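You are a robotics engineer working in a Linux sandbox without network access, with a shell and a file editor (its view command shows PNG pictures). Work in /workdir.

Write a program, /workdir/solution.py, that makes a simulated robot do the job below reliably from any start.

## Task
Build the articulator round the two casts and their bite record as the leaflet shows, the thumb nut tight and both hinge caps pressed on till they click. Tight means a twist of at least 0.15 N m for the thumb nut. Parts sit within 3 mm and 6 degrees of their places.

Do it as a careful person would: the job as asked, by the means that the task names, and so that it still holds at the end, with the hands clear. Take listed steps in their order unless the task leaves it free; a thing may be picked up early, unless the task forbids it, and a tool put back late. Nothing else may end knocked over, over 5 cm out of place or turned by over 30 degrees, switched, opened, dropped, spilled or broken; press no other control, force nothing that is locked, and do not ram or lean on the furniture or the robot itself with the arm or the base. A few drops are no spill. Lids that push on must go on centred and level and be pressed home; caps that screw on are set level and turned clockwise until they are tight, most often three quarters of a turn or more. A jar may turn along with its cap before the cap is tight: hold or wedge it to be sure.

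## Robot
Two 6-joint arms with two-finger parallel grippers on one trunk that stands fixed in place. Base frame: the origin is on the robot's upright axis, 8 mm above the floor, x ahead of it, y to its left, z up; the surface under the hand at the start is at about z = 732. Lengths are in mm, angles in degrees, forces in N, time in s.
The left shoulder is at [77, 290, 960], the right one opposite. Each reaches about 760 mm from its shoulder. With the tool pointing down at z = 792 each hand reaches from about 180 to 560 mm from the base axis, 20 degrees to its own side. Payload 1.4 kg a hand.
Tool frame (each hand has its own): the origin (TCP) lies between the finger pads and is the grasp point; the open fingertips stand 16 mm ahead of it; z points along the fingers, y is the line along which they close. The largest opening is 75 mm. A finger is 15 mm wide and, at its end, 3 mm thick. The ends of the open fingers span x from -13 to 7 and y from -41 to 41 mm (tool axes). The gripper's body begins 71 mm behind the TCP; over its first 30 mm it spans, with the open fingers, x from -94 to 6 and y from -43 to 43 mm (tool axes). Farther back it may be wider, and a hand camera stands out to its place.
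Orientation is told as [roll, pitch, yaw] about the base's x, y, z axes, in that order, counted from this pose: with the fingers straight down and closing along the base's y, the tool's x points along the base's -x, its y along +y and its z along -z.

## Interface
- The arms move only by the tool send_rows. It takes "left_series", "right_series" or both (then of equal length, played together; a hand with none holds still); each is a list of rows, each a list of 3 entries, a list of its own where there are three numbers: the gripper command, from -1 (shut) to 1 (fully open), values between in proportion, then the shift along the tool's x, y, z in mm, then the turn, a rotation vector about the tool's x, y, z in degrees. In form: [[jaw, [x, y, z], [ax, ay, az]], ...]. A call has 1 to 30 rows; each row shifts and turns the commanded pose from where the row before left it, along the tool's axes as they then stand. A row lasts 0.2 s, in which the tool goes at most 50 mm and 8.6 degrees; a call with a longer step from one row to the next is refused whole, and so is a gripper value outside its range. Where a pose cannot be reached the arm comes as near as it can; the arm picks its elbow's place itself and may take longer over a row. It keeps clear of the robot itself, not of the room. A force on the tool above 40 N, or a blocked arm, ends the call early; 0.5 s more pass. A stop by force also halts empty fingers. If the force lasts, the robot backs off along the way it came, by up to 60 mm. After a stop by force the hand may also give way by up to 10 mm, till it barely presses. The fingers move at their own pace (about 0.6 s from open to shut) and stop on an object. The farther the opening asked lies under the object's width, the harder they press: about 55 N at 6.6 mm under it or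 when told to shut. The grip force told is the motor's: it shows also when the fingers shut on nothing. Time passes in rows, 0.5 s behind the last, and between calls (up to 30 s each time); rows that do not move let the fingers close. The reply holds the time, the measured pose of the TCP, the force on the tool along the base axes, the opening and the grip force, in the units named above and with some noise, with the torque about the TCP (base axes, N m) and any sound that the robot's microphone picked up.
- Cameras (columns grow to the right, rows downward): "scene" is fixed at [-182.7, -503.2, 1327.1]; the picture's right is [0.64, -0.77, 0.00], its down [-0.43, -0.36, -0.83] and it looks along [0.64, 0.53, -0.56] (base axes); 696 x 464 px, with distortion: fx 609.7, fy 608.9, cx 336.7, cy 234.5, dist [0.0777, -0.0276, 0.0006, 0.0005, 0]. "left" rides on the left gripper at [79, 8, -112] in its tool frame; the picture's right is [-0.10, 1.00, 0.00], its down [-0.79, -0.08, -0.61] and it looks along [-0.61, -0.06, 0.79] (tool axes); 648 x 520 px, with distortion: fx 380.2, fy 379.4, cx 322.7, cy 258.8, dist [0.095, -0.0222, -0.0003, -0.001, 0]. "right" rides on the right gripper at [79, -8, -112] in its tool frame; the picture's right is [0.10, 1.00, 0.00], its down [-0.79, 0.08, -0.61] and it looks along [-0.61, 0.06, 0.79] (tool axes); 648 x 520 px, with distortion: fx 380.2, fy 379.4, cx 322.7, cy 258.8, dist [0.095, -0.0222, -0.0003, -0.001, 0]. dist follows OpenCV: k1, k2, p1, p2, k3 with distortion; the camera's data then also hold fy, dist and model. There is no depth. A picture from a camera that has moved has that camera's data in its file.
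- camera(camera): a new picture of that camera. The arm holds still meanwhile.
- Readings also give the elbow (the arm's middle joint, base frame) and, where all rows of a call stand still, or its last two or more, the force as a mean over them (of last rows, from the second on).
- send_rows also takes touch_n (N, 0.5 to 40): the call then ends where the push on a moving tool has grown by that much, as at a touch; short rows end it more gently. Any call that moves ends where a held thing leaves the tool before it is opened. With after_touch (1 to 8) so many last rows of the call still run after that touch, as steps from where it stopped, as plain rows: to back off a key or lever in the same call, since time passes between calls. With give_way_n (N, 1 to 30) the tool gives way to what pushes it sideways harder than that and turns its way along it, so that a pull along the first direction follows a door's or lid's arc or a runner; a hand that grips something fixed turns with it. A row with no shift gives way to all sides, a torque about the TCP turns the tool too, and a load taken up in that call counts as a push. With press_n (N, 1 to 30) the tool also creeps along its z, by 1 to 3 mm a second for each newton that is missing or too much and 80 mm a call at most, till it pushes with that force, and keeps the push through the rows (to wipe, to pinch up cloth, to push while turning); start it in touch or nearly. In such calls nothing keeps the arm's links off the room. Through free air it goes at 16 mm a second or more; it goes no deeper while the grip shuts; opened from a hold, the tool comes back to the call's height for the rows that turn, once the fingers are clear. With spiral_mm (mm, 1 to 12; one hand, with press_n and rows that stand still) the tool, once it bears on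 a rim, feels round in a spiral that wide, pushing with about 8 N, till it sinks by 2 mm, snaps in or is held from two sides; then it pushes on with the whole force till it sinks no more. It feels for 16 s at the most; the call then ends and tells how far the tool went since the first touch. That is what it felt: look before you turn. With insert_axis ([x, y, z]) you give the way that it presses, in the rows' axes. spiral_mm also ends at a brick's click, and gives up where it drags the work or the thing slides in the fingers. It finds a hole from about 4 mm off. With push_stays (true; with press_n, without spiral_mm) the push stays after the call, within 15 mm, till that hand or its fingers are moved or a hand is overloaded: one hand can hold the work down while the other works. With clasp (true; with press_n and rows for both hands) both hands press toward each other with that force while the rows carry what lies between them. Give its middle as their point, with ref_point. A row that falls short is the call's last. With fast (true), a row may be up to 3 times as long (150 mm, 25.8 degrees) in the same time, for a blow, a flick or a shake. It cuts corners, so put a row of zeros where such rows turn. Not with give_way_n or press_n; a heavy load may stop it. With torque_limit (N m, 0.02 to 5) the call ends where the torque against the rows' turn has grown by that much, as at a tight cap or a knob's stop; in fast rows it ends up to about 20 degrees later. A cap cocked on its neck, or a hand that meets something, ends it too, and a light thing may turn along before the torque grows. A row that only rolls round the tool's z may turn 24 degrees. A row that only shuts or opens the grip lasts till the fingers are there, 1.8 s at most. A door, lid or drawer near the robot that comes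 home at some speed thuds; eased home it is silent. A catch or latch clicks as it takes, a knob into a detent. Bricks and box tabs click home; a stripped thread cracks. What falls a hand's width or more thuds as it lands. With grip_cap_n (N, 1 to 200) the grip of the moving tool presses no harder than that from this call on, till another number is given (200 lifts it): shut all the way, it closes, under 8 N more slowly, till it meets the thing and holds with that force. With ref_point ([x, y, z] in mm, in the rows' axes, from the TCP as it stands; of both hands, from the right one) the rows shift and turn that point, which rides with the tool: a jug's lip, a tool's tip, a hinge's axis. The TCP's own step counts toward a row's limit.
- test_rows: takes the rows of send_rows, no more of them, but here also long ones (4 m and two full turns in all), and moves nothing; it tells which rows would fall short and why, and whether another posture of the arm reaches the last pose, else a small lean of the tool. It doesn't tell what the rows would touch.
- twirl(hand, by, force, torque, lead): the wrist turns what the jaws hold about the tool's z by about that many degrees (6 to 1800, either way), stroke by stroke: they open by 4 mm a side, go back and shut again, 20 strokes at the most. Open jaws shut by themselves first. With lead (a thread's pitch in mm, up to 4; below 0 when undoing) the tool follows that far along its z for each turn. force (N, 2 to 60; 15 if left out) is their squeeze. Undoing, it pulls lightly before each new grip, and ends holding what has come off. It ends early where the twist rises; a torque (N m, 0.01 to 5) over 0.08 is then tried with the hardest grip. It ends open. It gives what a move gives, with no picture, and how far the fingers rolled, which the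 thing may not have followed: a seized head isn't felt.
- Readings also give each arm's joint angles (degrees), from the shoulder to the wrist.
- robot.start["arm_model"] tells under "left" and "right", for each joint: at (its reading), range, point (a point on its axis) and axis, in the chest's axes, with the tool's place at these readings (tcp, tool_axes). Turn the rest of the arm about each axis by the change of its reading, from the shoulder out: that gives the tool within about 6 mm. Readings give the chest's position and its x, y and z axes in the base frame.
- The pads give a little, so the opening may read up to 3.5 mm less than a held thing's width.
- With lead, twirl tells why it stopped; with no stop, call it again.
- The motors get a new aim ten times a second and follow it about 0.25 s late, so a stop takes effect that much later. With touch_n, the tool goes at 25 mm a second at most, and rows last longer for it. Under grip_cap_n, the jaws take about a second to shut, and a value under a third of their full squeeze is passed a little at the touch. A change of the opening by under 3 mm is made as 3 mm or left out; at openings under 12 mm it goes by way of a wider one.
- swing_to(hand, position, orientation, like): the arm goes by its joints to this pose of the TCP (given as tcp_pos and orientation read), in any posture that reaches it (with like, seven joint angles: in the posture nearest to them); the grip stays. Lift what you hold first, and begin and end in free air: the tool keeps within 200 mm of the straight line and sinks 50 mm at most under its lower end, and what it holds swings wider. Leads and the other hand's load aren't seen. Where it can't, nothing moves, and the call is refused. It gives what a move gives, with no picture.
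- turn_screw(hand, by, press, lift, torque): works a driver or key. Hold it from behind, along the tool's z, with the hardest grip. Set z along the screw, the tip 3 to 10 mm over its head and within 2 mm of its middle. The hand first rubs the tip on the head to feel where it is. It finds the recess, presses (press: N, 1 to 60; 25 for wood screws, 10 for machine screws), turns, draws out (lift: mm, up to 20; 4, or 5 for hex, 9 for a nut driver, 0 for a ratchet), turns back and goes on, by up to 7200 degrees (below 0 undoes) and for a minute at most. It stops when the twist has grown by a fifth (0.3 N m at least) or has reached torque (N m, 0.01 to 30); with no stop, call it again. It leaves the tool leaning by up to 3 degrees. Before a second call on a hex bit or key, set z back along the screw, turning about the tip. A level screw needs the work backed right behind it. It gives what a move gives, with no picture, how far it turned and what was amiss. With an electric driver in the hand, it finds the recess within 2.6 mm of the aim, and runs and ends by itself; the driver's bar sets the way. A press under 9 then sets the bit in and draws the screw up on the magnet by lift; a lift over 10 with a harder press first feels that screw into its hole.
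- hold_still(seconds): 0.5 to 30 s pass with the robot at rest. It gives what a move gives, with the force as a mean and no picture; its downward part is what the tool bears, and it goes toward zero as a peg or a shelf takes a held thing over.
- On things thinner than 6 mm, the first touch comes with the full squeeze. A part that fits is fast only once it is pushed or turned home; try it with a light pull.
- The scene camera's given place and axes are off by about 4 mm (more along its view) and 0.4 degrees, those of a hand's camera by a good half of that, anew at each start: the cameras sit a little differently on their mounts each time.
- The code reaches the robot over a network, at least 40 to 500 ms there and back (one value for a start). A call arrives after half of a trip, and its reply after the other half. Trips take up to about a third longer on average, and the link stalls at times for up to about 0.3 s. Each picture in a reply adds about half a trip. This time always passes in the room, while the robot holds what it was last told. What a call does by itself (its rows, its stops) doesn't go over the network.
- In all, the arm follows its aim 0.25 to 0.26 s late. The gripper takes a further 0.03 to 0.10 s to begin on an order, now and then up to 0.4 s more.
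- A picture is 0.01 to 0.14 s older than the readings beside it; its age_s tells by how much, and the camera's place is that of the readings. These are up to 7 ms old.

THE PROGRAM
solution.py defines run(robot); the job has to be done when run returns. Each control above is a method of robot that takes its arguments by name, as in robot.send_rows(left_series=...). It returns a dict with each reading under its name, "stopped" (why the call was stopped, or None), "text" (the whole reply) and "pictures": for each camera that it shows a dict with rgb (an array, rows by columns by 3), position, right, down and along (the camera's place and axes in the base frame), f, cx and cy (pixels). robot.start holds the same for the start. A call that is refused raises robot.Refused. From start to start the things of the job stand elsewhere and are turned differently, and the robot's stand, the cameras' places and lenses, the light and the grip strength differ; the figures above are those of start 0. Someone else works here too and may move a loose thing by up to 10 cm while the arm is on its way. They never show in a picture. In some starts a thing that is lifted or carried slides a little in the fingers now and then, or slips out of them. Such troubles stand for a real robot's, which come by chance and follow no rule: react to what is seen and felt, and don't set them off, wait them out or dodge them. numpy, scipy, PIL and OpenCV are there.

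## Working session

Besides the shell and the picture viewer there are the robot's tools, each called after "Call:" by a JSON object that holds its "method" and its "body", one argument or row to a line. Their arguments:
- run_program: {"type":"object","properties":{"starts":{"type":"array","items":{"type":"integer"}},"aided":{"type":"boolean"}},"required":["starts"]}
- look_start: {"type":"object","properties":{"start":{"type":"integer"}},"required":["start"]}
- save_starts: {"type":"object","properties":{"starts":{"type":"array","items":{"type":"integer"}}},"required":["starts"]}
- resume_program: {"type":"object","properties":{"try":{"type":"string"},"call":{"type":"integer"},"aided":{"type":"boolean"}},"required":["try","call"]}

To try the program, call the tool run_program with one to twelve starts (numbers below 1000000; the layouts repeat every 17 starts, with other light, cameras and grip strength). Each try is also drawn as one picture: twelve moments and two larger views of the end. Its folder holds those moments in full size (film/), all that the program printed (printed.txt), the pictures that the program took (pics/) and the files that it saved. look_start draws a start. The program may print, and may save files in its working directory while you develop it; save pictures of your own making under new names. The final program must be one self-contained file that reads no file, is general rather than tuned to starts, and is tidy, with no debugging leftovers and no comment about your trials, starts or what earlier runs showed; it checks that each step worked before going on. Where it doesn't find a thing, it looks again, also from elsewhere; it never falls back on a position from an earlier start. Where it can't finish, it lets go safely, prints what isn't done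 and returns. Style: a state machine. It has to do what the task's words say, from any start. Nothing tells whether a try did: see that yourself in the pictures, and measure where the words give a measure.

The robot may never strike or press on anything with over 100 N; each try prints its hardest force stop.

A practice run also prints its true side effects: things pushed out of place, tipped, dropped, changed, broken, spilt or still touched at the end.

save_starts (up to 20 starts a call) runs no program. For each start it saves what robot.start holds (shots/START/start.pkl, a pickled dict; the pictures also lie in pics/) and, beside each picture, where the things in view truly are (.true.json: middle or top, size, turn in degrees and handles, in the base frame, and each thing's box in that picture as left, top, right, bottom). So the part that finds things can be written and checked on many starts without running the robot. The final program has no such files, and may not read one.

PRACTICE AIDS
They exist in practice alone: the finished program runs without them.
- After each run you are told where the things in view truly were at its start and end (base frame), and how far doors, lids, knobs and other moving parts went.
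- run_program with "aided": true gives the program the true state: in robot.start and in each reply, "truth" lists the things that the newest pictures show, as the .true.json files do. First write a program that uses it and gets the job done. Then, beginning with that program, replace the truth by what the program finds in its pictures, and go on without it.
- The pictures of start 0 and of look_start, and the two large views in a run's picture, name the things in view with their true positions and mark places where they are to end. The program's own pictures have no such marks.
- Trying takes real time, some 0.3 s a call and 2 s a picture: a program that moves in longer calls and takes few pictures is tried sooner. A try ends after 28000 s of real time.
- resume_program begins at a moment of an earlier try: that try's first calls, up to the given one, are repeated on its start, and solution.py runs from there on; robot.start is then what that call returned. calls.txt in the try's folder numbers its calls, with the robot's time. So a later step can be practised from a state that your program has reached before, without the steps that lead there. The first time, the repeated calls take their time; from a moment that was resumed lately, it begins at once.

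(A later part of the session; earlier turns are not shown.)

Call:
{"method": "run_program", "body": {
  "starts": [32,36,39,42,45,47,48,50],
  "aided": true
}}

```text
start 32: the program ran to its end; ended at 1660 s after 842 calls; force stops 0; side effects: none; picture: runs/037_start32/film.png
truly, at the start (base frame, mm): incisal table middle [307.0, 358.0, 757.0], turned 162.0 degrees; mounting plate middle [321.0, 190.0, 756.0], turned 25.0 degrees; yellow lower cast middle [388.0, 330.0, 766.0], turned -93.0 degrees; bite record middle [347.0, 444.0, 752.0], turned 26.0 degrees; green upper cast middle [551.0, 383.0, 776.0], turned 150.0 degrees; fork post middle [589.0, -146.0, 813.0], turned -104.0 degrees; fork post middle [564.0, -243.0, 813.0], turned -104.0 degrees; articulator arm middle [401.0, -73.0, 752.0], turned -94.0 degrees; incisal pin middle [577.0, -197.0, 808.0], turned -104.0 degrees; hinge cap middle [304.0, -211.0, 754.0], turned -109.0 degrees; hinge cap middle [429.0, -192.0, 754.0], turned 12.0 degrees; thumb nut middle [560.0, 267.0, 753.0], turned 14.0 degrees; disinfectant spray bottle middle [538.0, -524.0, 1028.0], turned -94.0 degrees; articulator frame middle [459.0, 132.0, 760.0], turned -94.0 degrees; post stand middle [577.0, -195.0, 761.0], turned -104.0 degrees; articulator leaflet middle [703.0, 121.0, 879.0], turned -91.0 degrees
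truly, at the end (base frame, mm): incisal table middle [397.0, 136.0, 767.0], turned 123.0 degrees; mounting plate middle [468.0, 132.0, 766.0], turned 86.0 degrees; yellow lower cast middle [467.0, 132.0, 789.0], turned -96.0 degrees; bite record middle [465.0, 131.0, 810.0], turned -95.0 degrees; green upper cast middle [468.0, 131.0, 842.0], turned -95.0 degrees; fork post middle [528.0, 183.0, 811.0], turned -94.0 degrees; fork post middle [521.0, 73.0, 811.0], turned -94.0 degrees; articulator arm middle [458.0, 132.0, 854.0], turned -94.0 degrees; incisal pin middle [398.0, 136.0, 828.0], turned -145.0 degrees; hinge cap middle [521.0, 73.0, 869.0], turned -65.0 degrees; hinge cap middle [528.0, 183.0, 869.0], turned 53.0 degrees; thumb nut middle [469.0, 131.0, 867.0], turned -74.0 degrees; disinfectant spray bottle middle [538.0, -524.0, 1028.0], turned -94.0 degrees; model tongue middle [483.0, 627.0, 767.0], turned -94.0 degrees; post stand middle [573.0, -195.0, 761.0], turned -104.0 degrees; articulator frame middle [459.0, 132.0, 760.0], turned -94.0 degrees
truly, parts that move: disinfectant spray bottle trigger turns from 0 (shut) to 20 (open) degrees: -0 at the start, -0 to -0 on the way, -0 at the end
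bring, incisal pin: stopped: stopped in row 9 (right hand): the held thing left the tool; the commanded pose is now the measured one
calls 842 pics 175 clock 1660 cpu 176

start 36: the program ran to its end; ended at 1442 s after 576 calls; force stops 0; side effects: none; picture: runs/037_start36/film.png
truly, at the start (base frame, mm): incisal table middle [363.0, 120.0, 760.0], turned 28.0 degrees; mounting plate middle [459.0, 166.0, 759.0], turned -92.0 degrees; yellow lower cast middle [439.0, 263.0, 769.0], turned 55.0 degrees; bite record middle [325.0, 293.0, 755.0], turned 116.0 degrees; green upper cast middle [549.0, 162.0, 780.0], turned -101.0 degrees; fork post middle [563.0, -285.0, 816.0], turned -94.0 degrees; fork post middle [556.0, -385.0, 816.0], turned -94.0 degrees; articulator arm middle [405.0, -202.0, 755.0], turned -97.0 degrees; incisal pin middle [560.0, -337.0, 812.0], turned -94.0 degrees; hinge cap middle [470.0, -313.0, 757.0], turned 94.0 degrees; hinge cap middle [481.0, -450.0, 757.0], turned -65.0 degrees; thumb nut middle [308.0, -66.0, 756.0], turned 131.0 degrees; articulator frame middle [447.0, -7.0, 763.0], turned -94.0 degrees; post stand middle [560.0, -335.0, 764.0], turned -94.0 degrees; articulator leaflet middle [698.0, -22.0, 882.0], turned -95.0 degrees
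truly, at the end (base frame, mm): incisal table middle [385.0, -2.0, 770.0], turned 10.0 degrees; mounting plate middle [456.0, -7.0, 769.0], turned -94.0 degrees; yellow lower cast middle [456.0, -6.0, 792.0], turned -94.0 degrees; bite record middle [325.0, 293.0, 755.0], turned 116.0 degrees; green upper cast middle [549.0, 162.0, 780.0], turned -101.0 degrees; fork post middle [563.0, -285.0, 816.0], turned -94.0 degrees; fork post middle [556.0, -385.0, 816.0], turned -94.0 degrees; articulator arm middle [405.0, -202.0, 755.0], turned -97.0 degrees; incisal pin middle [560.0, -337.0, 812.0], turned -94.0 degrees; hinge cap middle [470.0, -313.0, 757.0], turned 94.0 degrees; hinge cap middle [481.0, -450.0, 757.0], turned -65.0 degrees; thumb nut middle [308.0, -66.0, 756.0], turned 131.0 degrees; model tongue middle [475.0, 488.0, 771.0], turned -94.0 degrees; model incisor middle [456.0, 581.0, 781.0], turned -94.0 degrees; disinfectant spray bottle trigger middle [524.0, -633.0, 1100.0], turned to -0.0 degrees (shut 0.0, open 20.0); disinfectant spray bottle middle [522.0, -664.0, 1032.0], turned -94.0 degrees
truly, parts that move: disinfectant spray bottle trigger turns from 0 (shut) to 20 (open) degrees: -0 at the start, -0 to -0 on the way, -0 at the end
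the bite record is nowhere to be seen
the bite record is nowhere to be seen
the bite record is nowhere to be seen
not done: the bite record is not fitted
not done: the upper cast is not fitted
not done: the left post is not fitted
not done: the right post is not fitted
not done: the arm is not fitted
not done: the thumb nut is not fitted
not done: the left cap is not fitted
not done: the right cap is not fitted
not done: the incisal pin is not fitted
calls 576 pics 225 clock 1442 cpu 169

start 39: the program ran to its end; ended at 1537 s after 849 calls; force stops 0; side effects: none; picture: runs/037_start39/film.png
truly, at the start (base frame, mm): incisal table middle [371.0, 287.0, 742.0], turned -155.0 degrees; mounting plate middle [323.0, 181.0, 741.0], turned 80.0 degrees; yellow lower cast middle [502.0, 357.0, 751.0], turned -138.0 degrees; bite record middle [498.0, 249.0, 737.0], turned 172.0 degrees; green upper cast middle [416.0, 199.0, 761.0], turned 171.0 degrees; fork post middle [562.0, -170.0, 798.0], turned -83.0 degrees; fork post middle [574.0, -269.0, 798.0], turned -83.0 degrees; articulator arm middle [419.0, -157.0, 737.0], turned 135.0 degrees; incisal pin middle [569.0, -221.0, 793.0], turned -83.0 degrees; hinge cap middle [375.0, -316.0, 739.0], turned 83.0 degrees; hinge cap middle [458.0, -339.0, 739.0], turned -165.0 degrees; thumb nut middle [519.0, 156.0, 738.0], turned -19.0 degrees; articulator frame middle [457.0, 44.0, 745.0], turned -88.0 degrees; post stand middle [568.0, -219.0, 746.0], turned -83.0 degrees; articulator leaflet middle [698.0, 143.0, 864.0], turned -88.0 degrees; model tongue middle [429.0, 539.0, 752.0], turned -88.0 degrees
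truly, at the end (base frame, mm): incisal table middle [395.0, 41.0, 752.0], turned 167.0 degrees; mounting plate middle [466.0, 45.0, 751.0], turned 91.0 degrees; yellow lower cast middle [465.0, 45.0, 774.0], turned -88.0 degrees; bite record middle [461.0, 44.0, 795.0], turned -88.0 degrees; green upper cast middle [464.0, 44.0, 827.0], turned -89.0 degrees; fork post middle [520.0, 102.0, 796.0], turned -88.0 degrees; fork post middle [525.0, -8.0, 796.0], turned -87.0 degrees; articulator arm middle [455.0, 44.0, 839.0], turned -88.0 degrees; incisal pin middle [394.0, 41.0, 813.0], turned -17.0 degrees; hinge cap middle [525.0, -8.0, 854.0], turned 167.0 degrees; hinge cap middle [520.0, 102.0, 854.0], turned -113.0 degrees; thumb nut middle [465.0, 44.0, 852.0], turned 114.0 degrees; model tongue middle [429.0, 539.0, 752.0], turned -88.0 degrees; disinfectant spray bottle trigger middle [603.0, -570.0, 1081.0], turned to -0.0 degrees (shut 0.0, open 20.0); model molar middle [348.0, 627.0, 761.0], turned -88.0 degrees; model incisor middle [400.0, 629.0, 763.0], turned -88.0 degrees
truly, parts that move: disinfectant spray bottle trigger turns from 0 (shut) to 20 (open) degrees: -0 at the start, -0 to -0 on the way, -0 at the end
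calls 849 pics 182 clock 1537 cpu 173

start 42: the program ran to its end; ended at 1692 s after 915 calls; force stops 0; side effects: none; picture: runs/037_start42/film.png
truly, at the start (base frame, mm): incisal table middle [398.0, 266.0, 760.0], turned 53.0 degrees; mounting plate middle [397.0, 349.0, 759.0], turned 108.0 degrees; yellow lower cast middle [338.0, 187.0, 769.0], turned -36.0 degrees; bite record middle [525.0, 318.0, 755.0], turned 69.0 degrees; green upper cast middle [543.0, 157.0, 780.0], turned -101.0 degrees; fork post middle [591.0, -234.0, 816.0], turned -107.0 degrees; fork post middle [562.0, -329.0, 816.0], turned -107.0 degrees; articulator arm middle [375.0, -198.0, 755.0], turned -61.0 degrees; incisal pin middle [577.0, -283.0, 812.0], turned -107.0 degrees; hinge cap middle [517.0, -425.0, 757.0], turned -4.0 degrees; hinge cap middle [503.0, -286.0, 757.0], turned -94.0 degrees; thumb nut middle [525.0, -85.0, 756.0], turned 85.0 degrees; articulator frame middle [471.0, 34.0, 763.0], turned -94.0 degrees; disinfectant spray bottle middle [546.0, -623.0, 1032.0], turned -94.0 degrees; disinfectant spray bottle trigger middle [548.0, -592.0, 1100.0], turned to -0.0 degrees (shut 0.0, open 20.0); post stand middle [576.0, -281.0, 764.0], turned -107.0 degrees
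truly, at the end (base frame, mm): incisal table middle [409.0, 38.0, 770.0], turned 20.0 degrees; mounting plate middle [481.0, 34.0, 769.0], turned 85.0 degrees; yellow lower cast middle [480.0, 34.0, 792.0], turned -96.0 degrees; bite record middle [477.0, 33.0, 813.0], turned -95.0 degrees; green upper cast middle [479.0, 33.0, 845.0], turned -94.0 degrees; fork post middle [541.0, 84.0, 814.0], turned -94.0 degrees; fork post middle [533.0, -26.0, 814.0], turned -94.0 degrees; articulator arm middle [470.0, 34.0, 857.0], turned -94.0 degrees; incisal pin middle [410.0, 38.0, 832.0], turned -70.0 degrees; hinge cap middle [533.0, -26.0, 872.0], turned 75.0 degrees; hinge cap middle [541.0, 84.0, 872.0], turned -59.0 degrees; thumb nut middle [479.0, 33.0, 870.0], turned 75.0 degrees; disinfectant spray bottle trigger middle [548.0, -592.0, 1100.0], turned to -0.0 degrees (shut 0.0, open 20.0); disinfectant spray bottle middle [546.0, -623.0, 1032.0], turned -94.0 degrees; model tongue middle [499.0, 529.0, 771.0], turned -94.0 degrees; model molar middle [428.0, 626.0, 779.0], turned -94.0 degrees
truly, parts that move: disinfectant spray bottle trigger turns from 0 (shut) to 20 (open) degrees: -0 at the start, -0 to -0 on the way, -0 at the end
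calls 915 pics 190 clock 1692 cpu 190

start 45: the program ran to its end; ended at 1755 s after 822 calls; force stops 0; side effects: none; picture: runs/037_start45/film.png
truly, at the start (base frame, mm): incisal table middle [305.0, 273.0, 743.0], turned -4.0 degrees; mounting plate middle [374.0, 326.0, 742.0], turned -68.0 degrees; yellow lower cast middle [396.0, 421.0, 752.0], turned -178.0 degrees; bite record middle [452.0, 331.0, 737.0], turned -90.0 degrees; green upper cast middle [479.0, 506.0, 762.0], turned 119.0 degrees; fork post middle [503.0, -68.0, 799.0], turned -91.0 degrees; fork post middle [502.0, -168.0, 799.0], turned -91.0 degrees; articulator arm middle [339.0, -226.0, 738.0], turned -95.0 degrees; incisal pin middle [503.0, -120.0, 794.0], turned -91.0 degrees; hinge cap middle [339.0, -41.0, 739.0], turned -51.0 degrees; hinge cap middle [712.0, -116.0, 739.0], turned 159.0 degrees; thumb nut middle [509.0, 43.0, 739.0], turned -118.0 degrees; disinfectant spray bottle middle [532.0, -478.0, 1014.0], turned -91.0 degrees; disinfectant spray bottle trigger middle [533.0, -447.0, 1082.0], turned to -0.0 degrees (shut 0.0, open 20.0); articulator frame middle [419.0, 173.0, 746.0], turned -91.0 degrees; articulator leaflet middle [662.0, 175.0, 865.0], turned -89.0 degrees
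truly, at the end (base frame, mm): incisal table middle [358.0, 175.0, 753.0], turned -18.0 degrees; mounting plate middle [428.0, 173.0, 752.0], turned -92.0 degrees; yellow lower cast middle [428.0, 173.0, 775.0], turned -92.0 degrees; bite record middle [425.0, 173.0, 796.0], turned -92.0 degrees; green upper cast middle [427.0, 173.0, 828.0], turned -91.0 degrees; fork post middle [486.0, 227.0, 797.0], turned -91.0 degrees; fork post middle [484.0, 117.0, 797.0], turned -91.0 degrees; articulator arm middle [419.0, 174.0, 840.0], turned -91.0 degrees; incisal pin middle [358.0, 175.0, 814.0], turned -58.0 degrees; hinge cap middle [484.0, 117.0, 854.0], turned -26.0 degrees; hinge cap middle [486.0, 227.0, 854.0], turned -175.0 degrees; thumb nut middle [428.0, 173.0, 853.0], turned -34.0 degrees; disinfectant spray bottle trigger middle [533.0, -447.0, 1082.0], turned to -0.0 degrees (shut 0.0, open 20.0); disinfectant spray bottle middle [532.0, -478.0, 1014.0], turned -91.0 degrees; articulator frame middle [419.0, 173.0, 746.0], turned -91.0 degrees; post stand middle [501.0, -118.0, 747.0], turned -91.0 degrees
truly, parts that move: disinfectant spray bottle trigger turns from 0 (shut) to 20 (open) degrees: -0 at the start, -0 to -0 on the way, -0 at the end
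approach, arm: there is no clear way
calls 822 pics 170 clock 1755 cpu 147

start 47: the program ran to its end; ended at 1687 s after 921 calls; force stops 0; side effects: none; picture: runs/037_start47/film.png
truly, at the start (base frame, mm): incisal table middle [339.0, 265.0, 754.0], turned -87.0 degrees; mounting plate middle [442.0, 340.0, 753.0], turned -111.0 degrees; yellow lower cast middle [337.0, 421.0, 763.0], turned -55.0 degrees; bite record middle [569.0, 382.0, 749.0], turned 108.0 degrees; green upper cast middle [561.0, 232.0, 773.0], turned -88.0 degrees; fork post middle [561.0, -168.0, 810.0], turned -81.0 degrees; fork post middle [576.0, -267.0, 810.0], turned -81.0 degrees; articulator arm middle [406.0, -96.0, 749.0], turned -75.0 degrees; incisal pin middle [570.0, -220.0, 805.0], turned -81.0 degrees; hinge cap middle [570.0, -93.0, 751.0], turned 155.0 degrees; hinge cap middle [570.0, 40.0, 751.0], turned 159.0 degrees; thumb nut middle [452.0, 213.0, 750.0], turned 98.0 degrees; model molar middle [367.0, 684.0, 773.0], turned -90.0 degrees; model tongue middle [445.0, 592.0, 764.0], turned -90.0 degrees; model incisor middle [419.0, 684.0, 775.0], turned -90.0 degrees; model canine middle [471.0, 684.0, 777.0], turned -90.0 degrees
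truly, at the end (base frame, mm): incisal table middle [393.0, 96.0, 764.0], turned -105.0 degrees; mounting plate middle [464.0, 97.0, 763.0], turned -91.0 degrees; yellow lower cast middle [464.0, 97.0, 786.0], turned -92.0 degrees; bite record middle [461.0, 97.0, 807.0], turned -92.0 degrees; green upper cast middle [463.0, 96.0, 839.0], turned -90.0 degrees; fork post middle [520.0, 152.0, 808.0], turned -90.0 degrees; fork post middle [521.0, 42.0, 808.0], turned -89.0 degrees; articulator arm middle [453.0, 96.0, 851.0], turned -89.0 degrees; incisal pin middle [393.0, 95.0, 825.0], turned -36.0 degrees; hinge cap middle [521.0, 42.0, 866.0], turned 172.0 degrees; hinge cap middle [520.0, 152.0, 866.0], turned 147.0 degrees; thumb nut middle [464.0, 97.0, 864.0], turned 81.0 degrees; disinfectant spray bottle middle [578.0, -553.0, 1026.0], turned -90.0 degrees; post stand middle [566.0, -218.0, 758.0], turned -82.0 degrees; articulator frame middle [455.0, 97.0, 757.0], turned -90.0 degrees
truly, parts that move: disinfectant spray bottle trigger turns from 0 (shut) to 20 (open) degrees: -0 at the start, -0 to -0 on the way, -0 at the end
calls 921 pics 193 clock 1687 cpu 219

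start 48: the program ran to its end; ended at 1865 s after 808 calls; force stops 0; side effects: none; picture: runs/037_start48/film.png
truly, at the start (base frame, mm): incisal table middle [567.0, 344.0, 745.0], turned 81.0 degrees; mounting plate middle [508.0, 254.0, 744.0], turned -168.0 degrees; yellow lower cast middle [414.0, 311.0, 754.0], turned -122.0 degrees; bite record middle [388.0, 195.0, 740.0], turned -23.0 degrees; green upper cast middle [487.0, 171.0, 765.0], turned 6.0 degrees; fork post middle [511.0, -242.0, 801.0], turned -92.0 degrees; fork post middle [508.0, -342.0, 801.0], turned -92.0 degrees; articulator arm middle [397.0, -130.0, 740.0], turned -90.0 degrees; incisal pin middle [510.0, -294.0, 797.0], turned -92.0 degrees; hinge cap middle [371.0, -310.0, 742.0], turned 39.0 degrees; hinge cap middle [591.0, -266.0, 742.0], turned -42.0 degrees; thumb nut middle [514.0, -165.0, 741.0], turned -153.0 degrees; articulator frame middle [409.0, 42.0, 748.0], turned -91.0 degrees; post stand middle [510.0, -292.0, 749.0], turned -92.0 degrees; articulator leaflet middle [663.0, 19.0, 867.0], turned -91.0 degrees
truly, at the end (base frame, mm): incisal table middle [347.0, 42.0, 755.0], turned 24.0 degrees; mounting plate middle [418.0, 41.0, 754.0], turned -92.0 degrees; yellow lower cast middle [418.0, 42.0, 777.0], turned -94.0 degrees; bite record middle [415.0, 42.0, 798.0], turned -95.0 degrees; green upper cast middle [418.0, 41.0, 830.0], turned -94.0 degrees; fork post middle [476.0, 95.0, 799.0], turned -91.0 degrees; fork post middle [474.0, -15.0, 799.0], turned -91.0 degrees; articulator arm middle [408.0, 41.0, 842.0], turned -91.0 degrees; incisal pin middle [347.0, 42.0, 817.0], turned -14.0 degrees; hinge cap middle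 [474.0, -15.0, 857.0], turned 101.0 degrees; hinge cap middle [476.0, 95.0, 857.0], turned 20.0 degrees; thumb nut middle [419.0, 41.0, 855.0], turned -135.0 degrees; disinfectant spray bottle trigger middle [519.0, -580.0, 1085.0], turned to -0.0 degrees (shut 0.0, open 20.0); disinfectant spray bottle middle [519.0, -611.0, 1017.0], turned -91.0 degrees; model tongue middle [409.0, 537.0, 756.0], turned -91.0 degrees; post stand middle [508.0, -292.0, 749.0], turned -92.0 degrees
truly, parts that move: disinfectant spray bottle trigger turns from 0 (shut) to 20 (open) degrees: -0 at the start, -0 to -0 on the way, -0 at the end
calls 808 pics 164 clock 1865 cpu 168

start 50: the program ran to its end; ended at 1981 s after 1039 calls; force stops 0; side effects: none; picture: runs/037_start50/film.png
truly, at the start (base frame, mm): incisal table middle [518.0, 442.0, 757.0], turned 60.0 degrees; mounting plate middle [532.0, 303.0, 756.0], turned -3.0 degrees; yellow lower cast middle [427.0, 285.0, 766.0], turned 174.0 degrees; bite record middle [409.0, 387.0, 751.0], turned 90.0 degrees; green upper cast middle [615.0, 299.0, 776.0], turned -84.0 degrees; fork post middle [649.0, -93.0, 813.0], turned -81.0 degrees; fork post middle [665.0, -192.0, 813.0], turned -81.0 degrees; articulator arm middle [505.0, -83.0, 752.0], turned -76.0 degrees; incisal pin middle [658.0, -145.0, 808.0], turned -81.0 degrees; hinge cap middle [753.0, -143.0, 753.0], turned -141.0 degrees; hinge cap middle [509.0, -224.0, 753.0], turned 77.0 degrees; thumb nut middle [610.0, -340.0, 753.0], turned 16.0 degrees; articulator frame middle [535.0, 101.0, 760.0], turned -86.0 degrees; disinfectant spray bottle middle [705.0, -538.0, 1028.0], turned -86.0 degrees; disinfectant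 spray bottle trigger middle [702.0, -507.0, 1096.0], turned to -0.0 degrees (shut 0.0, open 20.0); model tongue middle [490.0, 595.0, 767.0], turned -86.0 degrees
truly, at the end (base frame, mm): incisal table middle [474.0, 97.0, 767.0], turned 21.0 degrees; mounting plate middle [544.0, 102.0, 766.0], turned -86.0 degrees; yellow lower cast middle [543.0, 102.0, 789.0], turned -88.0 degrees; bite record middle [541.0, 101.0, 810.0], turned -85.0 degrees; green upper cast middle [543.0, 101.0, 842.0], turned -86.0 degrees; fork post middle [596.0, 161.0, 811.0], turned -86.0 degrees; fork post middle [605.0, 52.0, 811.0], turned -86.0 degrees; articulator arm middle [534.0, 101.0, 854.0], turned -86.0 degrees; incisal pin middle [474.0, 97.0, 828.0], turned -59.0 degrees; hinge cap middle [605.0, 52.0, 868.0], turned -123.0 degrees; hinge cap middle [596.0, 161.0, 868.0], turned 141.0 degrees; thumb nut middle [544.0, 101.0, 867.0], turned 73.0 degrees; model tongue middle [490.0, 595.0, 767.0], turned -86.0 degrees; model molar middle [406.0, 681.0, 775.0], turned -86.0 degrees; model incisor middle [458.0, 684.0, 778.0], turned -86.0 degrees; disinfectant spray bottle trigger middle [702.0, -507.0, 1096.0], turned to -0.0 degrees (shut 0.0, open 20.0)
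truly, parts that move: disinfectant spray bottle trigger turns from 0 (shut) to 20 (open) degrees: -0 at the start, -0 to -0 on the way, -0 at the end
lift, right cap: it did not come up with the fingers
calls 1039 pics 212 clock 1981 cpu 213
```

```bash
cd /workdir && wc -l src/*.py && ls runs | tail -30
```

```text
   104 src/a_geometry.py
   148 src/b_shape.py
   211 src/c_parts.py
   247 src/d_view.py
    63 src/e_kinematics.py
   124 src/f_belief.py
   188 src/g_hand.py
   396 src/h_world.py
   104 src/hh_hunt.py
   370 src/i_planner.py
   612 src/j_job.py
  2567 total
030_start16
030_start19
030_start22
030_start25
030_start28
030_start30
030_start5
031_start33
031_start34
031_start35
031_start37
031_start38
031_start40
031_start41
031_start43
031_start44
031_start46
032_start44
033_start44
034_start41
035_start43
036_start44
037_start32
037_start36
037_start39
037_start42
037_start45
037_start47
037_start48
037_start50
```

```bash
cd /workdir && cat src/d_view.py
```

```text
# ---------------------------------------------------------------------------
# Pictures, and fitting a shape's edges to them
# ---------------------------------------------------------------------------

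HUES = {"blue": (220, 16, 0.45, 1), "yellow": (42, 12, 0.33, 0.66), "purple": (288, 24, 0.33, 1), "red": (3, 12, 0.5, 1),
        "green": (122, 38, 0.15, 0.5), "brass": (40, 12, 0.62, 1), "wood": (29, 8, 0.38, 0.7), "ivory": (33, 20, 0.08, 0.18)}
VIVID = (2.2 * np.eye(3) - 1.2 / 3).astype(np.float32)
EDGE_VARIANCE = 4.0
CHANCE = 0.4        # how well an edge is matched where it speaks neither for a pose nor against it
SEARCH_PAD = 100


def ramp(values, zero, one):
    return np.clip((values - zero) / (one - zero), 0, 1)


def padded(image, value):
    return cv2.copyMakeBorder(image, *[SEARCH_PAD] * 4, cv2.BORDER_CONSTANT, value=value)


def edge_maps(image):
    """How clearly an edge runs through each pixel, for eight directions."""
    smooth = cv2.GaussianBlur(cv2.transform(image, VIVID), (0, 0), 0.8)
    total = np.ones((1, 3))
    dx, dy = (cv2.Sobel(smooth, cv2.CV_32F, *d) for d in ((1, 0), (0, 1)))
    xx, xy, yy = (cv2.transform(product, total) for product in (dx * dx, dx * dy, dy * dy))
    strength = xx + yy + 3 * (16 + 0.027 * cv2.transform(smooth, total)) ** 2
    cosine, sine, maps = (xx - yy) / strength, 2 * xy / strength, []
    for angle in np.arange(8) * np.pi / 4:
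        aligned = np.maximum(cv2.addWeighted(cosine, np.cos(angle), sine, np.sin(angle), 0), 0)
        maps.append(padded(cv2.blur(cv2.dilate(aligned * aligned * aligned, np.ones((3, 3))), (3, 3)), 0.2))
    return maps


def direction_bins(normals):
    return np.round(np.arctan2(normals[:, 1], normals[:, 0]) / np.pi * 8).astype(int) % 8


class View:
    """One picture. All points are in the camera's own axes."""

    def __init__(self, picture):
        self.rgb = np.ascontiguousarray(picture["rgb"])
        self.height, self.width = self.rgb.shape[:2]
        self.focal = np.array([picture["f"], picture.get("fy", picture["f"])])
        self.centre = np.array([picture["cx"], picture["cy"]])
        self.dist = np.array(picture.get("dist", np.zeros(5)), float)
        axes = np.column_stack([picture[k] for k in ("right", "down", "along")])
        self.told = pose(picture["position"], Rotation.from_matrix(axes).as_matrix())
        self.image = cv2.GaussianBlur(self.rgb.astype(np.float32), (0, 0), 0.6)
        self.colours, self.explained = {}, np.zeros(self.rgb.shape[:2], np.uint8)

    def tones(self):
        """Hue, saturation and brightness, with the bench as the neutral colour of brightness 1."""
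        pixels = self.image[::6, ::6].reshape(-1, 3)
        plain = pixels[(pixels.min(1) > 0.75 * pixels.max(1)) & (pixels[:, 1] > 0.6 * np.percentile(pixels, 85))]
        bench = np.median(plain if len(plain) > 50 else pixels, 0) + 1
        return cv2.split(cv2.cvtColor(cv2.GaussianBlur(self.image, (0, 0), 0.6) / bench, cv2.COLOR_RGB2HSV))

    def colour(self, name):
        """How well each pixel matches a colour, from 0 to 1."""
        if name not in self.colours:
            hue, saturation, brightness = self.tones
            if name == "black":
                match = ramp(brightness, 0.6, 0.4) * ramp(saturation * brightness, 0.16, 0.08)
            else:
                middle, width, least, most = HUES[name]
                match = (ramp(np.abs(wrap(hue - middle)), 1.5 * width, 0.7 * width) * ramp(brightness, 0.15, 0.3)
                         * ramp(saturation, 0.6 * least, least) * ramp(saturation, most + 0.12, most))
            if name == "ivory":
                match = np.maximum(match * ramp(brightness, 0.5, 0.7), ramp(brightness, 1.1, 1.4) * ramp(saturation, 0.35, 0.25))
            self.colours[name] = match.astype(np.float32)
        return self.colours[name]

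    def edges(self):
        return edge_maps(self.image)

    def explain(self, mask):
        """The edges under the mask belong to known things, and from now on speak for no other."""
        self.explained = mask
        self.edges = [np.minimum(layer, 1 - 0.7 * padded(mask, 0), dtype=np.float32) for layer in self.edges]

    def project(self, points):
        x, y = (points[..., i] / np.maximum(points[..., 2], 1.0) for i in (0, 1))
        k1, k2, p1, p2 = self.dist[:4]
        r2 = np.minimum(x * x + y * y, 2.0)
        gain = 1 + k1 * r2 + k2 * r2 * r2
        return np.stack([x * gain + 2 * p1 * x * y + p2 * (r2 + 2 * x * x),
                         y * gain + p1 * (r2 + 2 * y * y) + 2 * p2 * x * y], -1) * self.focal + self.centre

    def rays(self, pixels):
        flat = ((np.asarray(pixels, float) - self.centre) / self.focal).reshape(-1, 1, 2)
        flat = cv2.undistortPoints(flat, np.eye(3), self.dist).reshape(-1, 2)
        return unit(np.c_[flat, np.ones(len(flat))])

    def inside(self, pixels, margin=4):
        return ((pixels > margin) & (pixels < np.array([self.width, self.height]) - 1 - margin)).all(-1)

    def sample(self, pixels, image=None):
        image = self.image if image is None else image
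        return cv2.remap(image, pixels.astype(np.float32), None, cv2.INTER_LINEAR, borderMode=cv2.BORDER_REPLICATE)


class Outline:
    """The edges of a shape as they should show in a view, and the steps of colour found across them."""

    def __init__(self, view, shape, at, screens=(), reach=6):
        points, tangents, outward, weight, contour = shape.seen_from(inverse(at)[:3, 3])
        placed = apply(at, points)
        keep = view.inside(view.project(placed)) & (placed[:, 2] > 20)
        beside = placed + 0.008 * placed[:, 2:] * (outward @ at[:3, :3].T)
        tested = np.vstack([placed - 1.5 * unit(placed), beside - 3.5 * unit(beside)])
        keep &= ~hidden(screens, np.zeros(3), tested).reshape(2, -1).any(0)
        self.view, self.points, self.weight, self.contour = view, points[keep], weight[keep], contour[keep]
        self.seen = weight[contour & keep].sum() / weight[contour].sum()
        self.pixels = view.project(placed[keep])
        along = view.project(apply(at, self.points + 0.5 * tangents[keep])) - self.pixels
        self.normals = unit(along)[:, ::-1] * [1, -1]
        out = view.project(apply(at, self.points + 0.5 * outward[keep])) - self.pixels
        self.normals *= np.where((self.normals * out).sum(1) < 0, -1, 1)[:, None]
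        self.length = norm(along) * 2 * shape.spacing
        if reach and len(self.points) > 8:
            self.find_steps(unit(along), reach, shape.colour)

    def find_steps(self, along, reach, colour):
        offsets = np.arange(-reach - 2, reach + 2.01, 0.5)
        line = self.pixels[:, None] + offsets[:, None] * self.normals[:, None]
        profile = sum(self.view.sample(line + k * along[:, None]) for k in (-1.5, 0, 1.5)) / 3
        step = norm((profile[:, 4:] - profile[:, :-4]) @ VIVID)
        before, here, after = step[:, :-2], step[:, 1:-1], step[:, 2:]
        peak = (here >= before) & (here > after)
        where = offsets[3:-3] + 0.25 * (after - before) / np.maximum(2 * here - before - after, 1e-6)
        contrast = here / (5.0 + 0.02 * profile[:, 3:-3].mean(2))
        strength = np.where(peak, np.clip(contrast - 0.8, 0, None), 0)
        if colour:
            match = self.view.sample(line, self.view.colour(colour))
            change = np.abs(match[:, 6:] - match[:, :-6])
            strength[self.contour] *= (0.1 + 1.5 * change).clip(0, 1)[self.contour]
        best = np.argsort(-strength, 1)[:, :4]
        self.strength = np.take_along_axis(strength, best, 1)
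        self.steps = np.where(self.strength > 0, np.take_along_axis(where, best, 1), 99.0)

    def misses(self, at, scale):
        """For each sample the distance in pixels to its likeliest step, and how clear that step is."""
        moved = ((self.view.project(apply(at, self.points)) - self.pixels) * self.normals).sum(1)
        miss = self.steps - moved[:, None]
        best = np.argmax(np.sqrt(self.strength) / (1 + (miss / (1.0 + scale)) ** 2) ** 2, 1)[:, None]
        strength = np.take_along_axis(self.strength, best, 1)[:, 0]
        return np.take_along_axis(miss, best, 1)[:, 0], strength ** 2 / (strength ** 2 + 1.0)

    def slopes(self, at):
        """Pixels that each sample moves along its normal per unit twist of the shape."""
        placed = apply(at, self.points)
        here = self.view.project(placed)
        slope = np.stack([((self.view.project(placed + 0.1 * at[:3, i]) - here) * self.normals).sum(1) / 0.1
                          for i in range(3)], 1)
        return np.c_[slope, np.cross(self.points, slope)]

    def variants(self, at, doubt):
        """The pixels that the doubt spans, and poses within it that change the outline's form, not just its place."""
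        root = np.linalg.cholesky(doubt)
        slopes = self.slopes(at) @ root
        warps = slopes - self.normals @ np.linalg.lstsq(self.normals, slopes, rcond=None)[0]
        _, sizes, modes = np.linalg.svd(warps / np.sqrt(len(warps)), full_matrices=False)
        counts = np.minimum(1.3 * sizes[:3], (4, 2, 1)).astype(int)
        steps = np.array(list(itertools.product(*(np.arange(-n, n + 1) * 2 / size for n, size in zip(counts, sizes)))))
        return np.percentile(norm(slopes), 85), [at @ from_twist(root @ (step @ modes[:3])) for step in steps[norm(steps) < 2.7]]


class Fit:
    """A shape's pose in a view, from a guess and that guess's covariance (a twist in the shape's axes)."""

    def __init__(self, view, shape, guess, doubt, screens=(), reach=6, start=None):
        self.at = guess if start is None else start
        self.score = self.seen = self.support = self.merit = self.evidence = 0.0
        self.information, self.pull = np.zeros((6, 6)), np.zeros(6)
        prior = np.linalg.inv(doubt)
        scale = reach / 2
        while True:
            self.outline = outline = Outline(view, shape, self.at, screens, max(3, round(2 * scale)))
            if len(outline.points) <= 8:
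                return
            slopes = outline.slopes(self.at)
            last = scale < 0.8
            for _ in range(5):
                miss, clear = outline.misses(self.at, scale)
                weight = outline.weight * clear * np.minimum(outline.length, 6) / EDGE_VARIANCE
                weight = weight / (1 + (miss / (1.5 * scale)) ** 2) ** 2
                self.information, pull = slopes.T @ (weight[:, None] * slopes), slopes.T @ (weight * miss)
                trust = min(1.0, 1.0 / scale ** 2)
                step = np.linalg.solve(trust * self.information + prior,
                                       trust * pull - prior @ to_twist(inverse(guess) @ self.at))
                self.at = self.at @ from_twist(step)
                self.pull = pull - self.information @ step
                scale = max(0.7, scale * 0.85)
            if last:
                break
        miss, clear = outline.misses(self.at, scale)
        share = outline.weight * outline.contour
        self.seen = outline.seen
        self.support = (share * clear * (np.abs(miss) < 1.3)).sum()
        self.score = self.support / max(share.sum(), 1e-6)
        stray = to_twist(inverse(guess) @ self.at)
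        matched = clear / (1 + (miss / 1.3) ** 4)
        self.merit = np.average(matched, weights=outline.weight) - 0.002 * min(stray @ prior @ stray, 50)
        telling = np.minimum(matched - CHANCE, 1 - view.sample(outline.pixels[None], view.explained)[0])
        self.evidence = telling @ (np.sqrt(outline.weight) * np.minimum(outline.length, 6))


def screens_of(shape, at):
    """A shape's solids in the axes that its pose is given in."""
    back = inverse(at)
    return [planes @ back for planes in shape.solids]


def slide_scores(view, outline, reach, colour):
    """How well the outline matches the picture's edges and colour, slid up to reach pixels each way in steps of two."""
    def window(image, pixel):
        x, y = pixel
        return image[y - reach:y + reach + 1:2, x - reach:x + reach + 1:2]

    chosen = np.flatnonzero(outline.contour)
    chosen = chosen[::max(1, len(chosen) // 90)]
    pixels, normals, weight = outline.pixels[chosen] + SEARCH_PAD, outline.normals[chosen], outline.weight[chosen]
    on, inner, outer = (np.round(pixels + k * normals).astype(int) for k in (0, -3, 3))
    score = sum(w * window(view.edges[b], p) for w, b, p in zip(weight, direction_bins(normals), on))
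    if colour:
        match = padded(view.colour(colour), 0.3)
        score = 0.5 * score + sum(w * (0.5 * window(match, a) - 0.25 * window(match, b)) for w, a, b in zip(weight, inner, outer))
    return score / weight.sum()


def search(view, shape, guesses, screens=(), reach=24, colour=None, keep=1):
    """Slides each guess over the picture; gives the best (score, pose)."""
    shifts, found = np.arange(-reach, reach + 1, 2), []
    penalty = 0.05 * (shifts[:, None] ** 2 + shifts ** 2) / reach ** 2
    for guess in guesses:
        outline = Outline(view, shape, guess, screens, None)
        if outline.contour.sum() >= 10:
            score = slide_scores(view, outline, reach, colour) - penalty
            row, column = np.unravel_index(np.argmax(score), score.shape)
            middle = outline.pixels[outline.contour].mean(0)
            before, after = view.rays([middle, middle + [shifts[column], shifts[row]]])
            found.append((float(score[row, column]), from_twist(np.r_[0, 0, 0, np.cross(before, after)]) @ guess))
    return sorted(found, key=lambda item: -item[0])[:keep]
```

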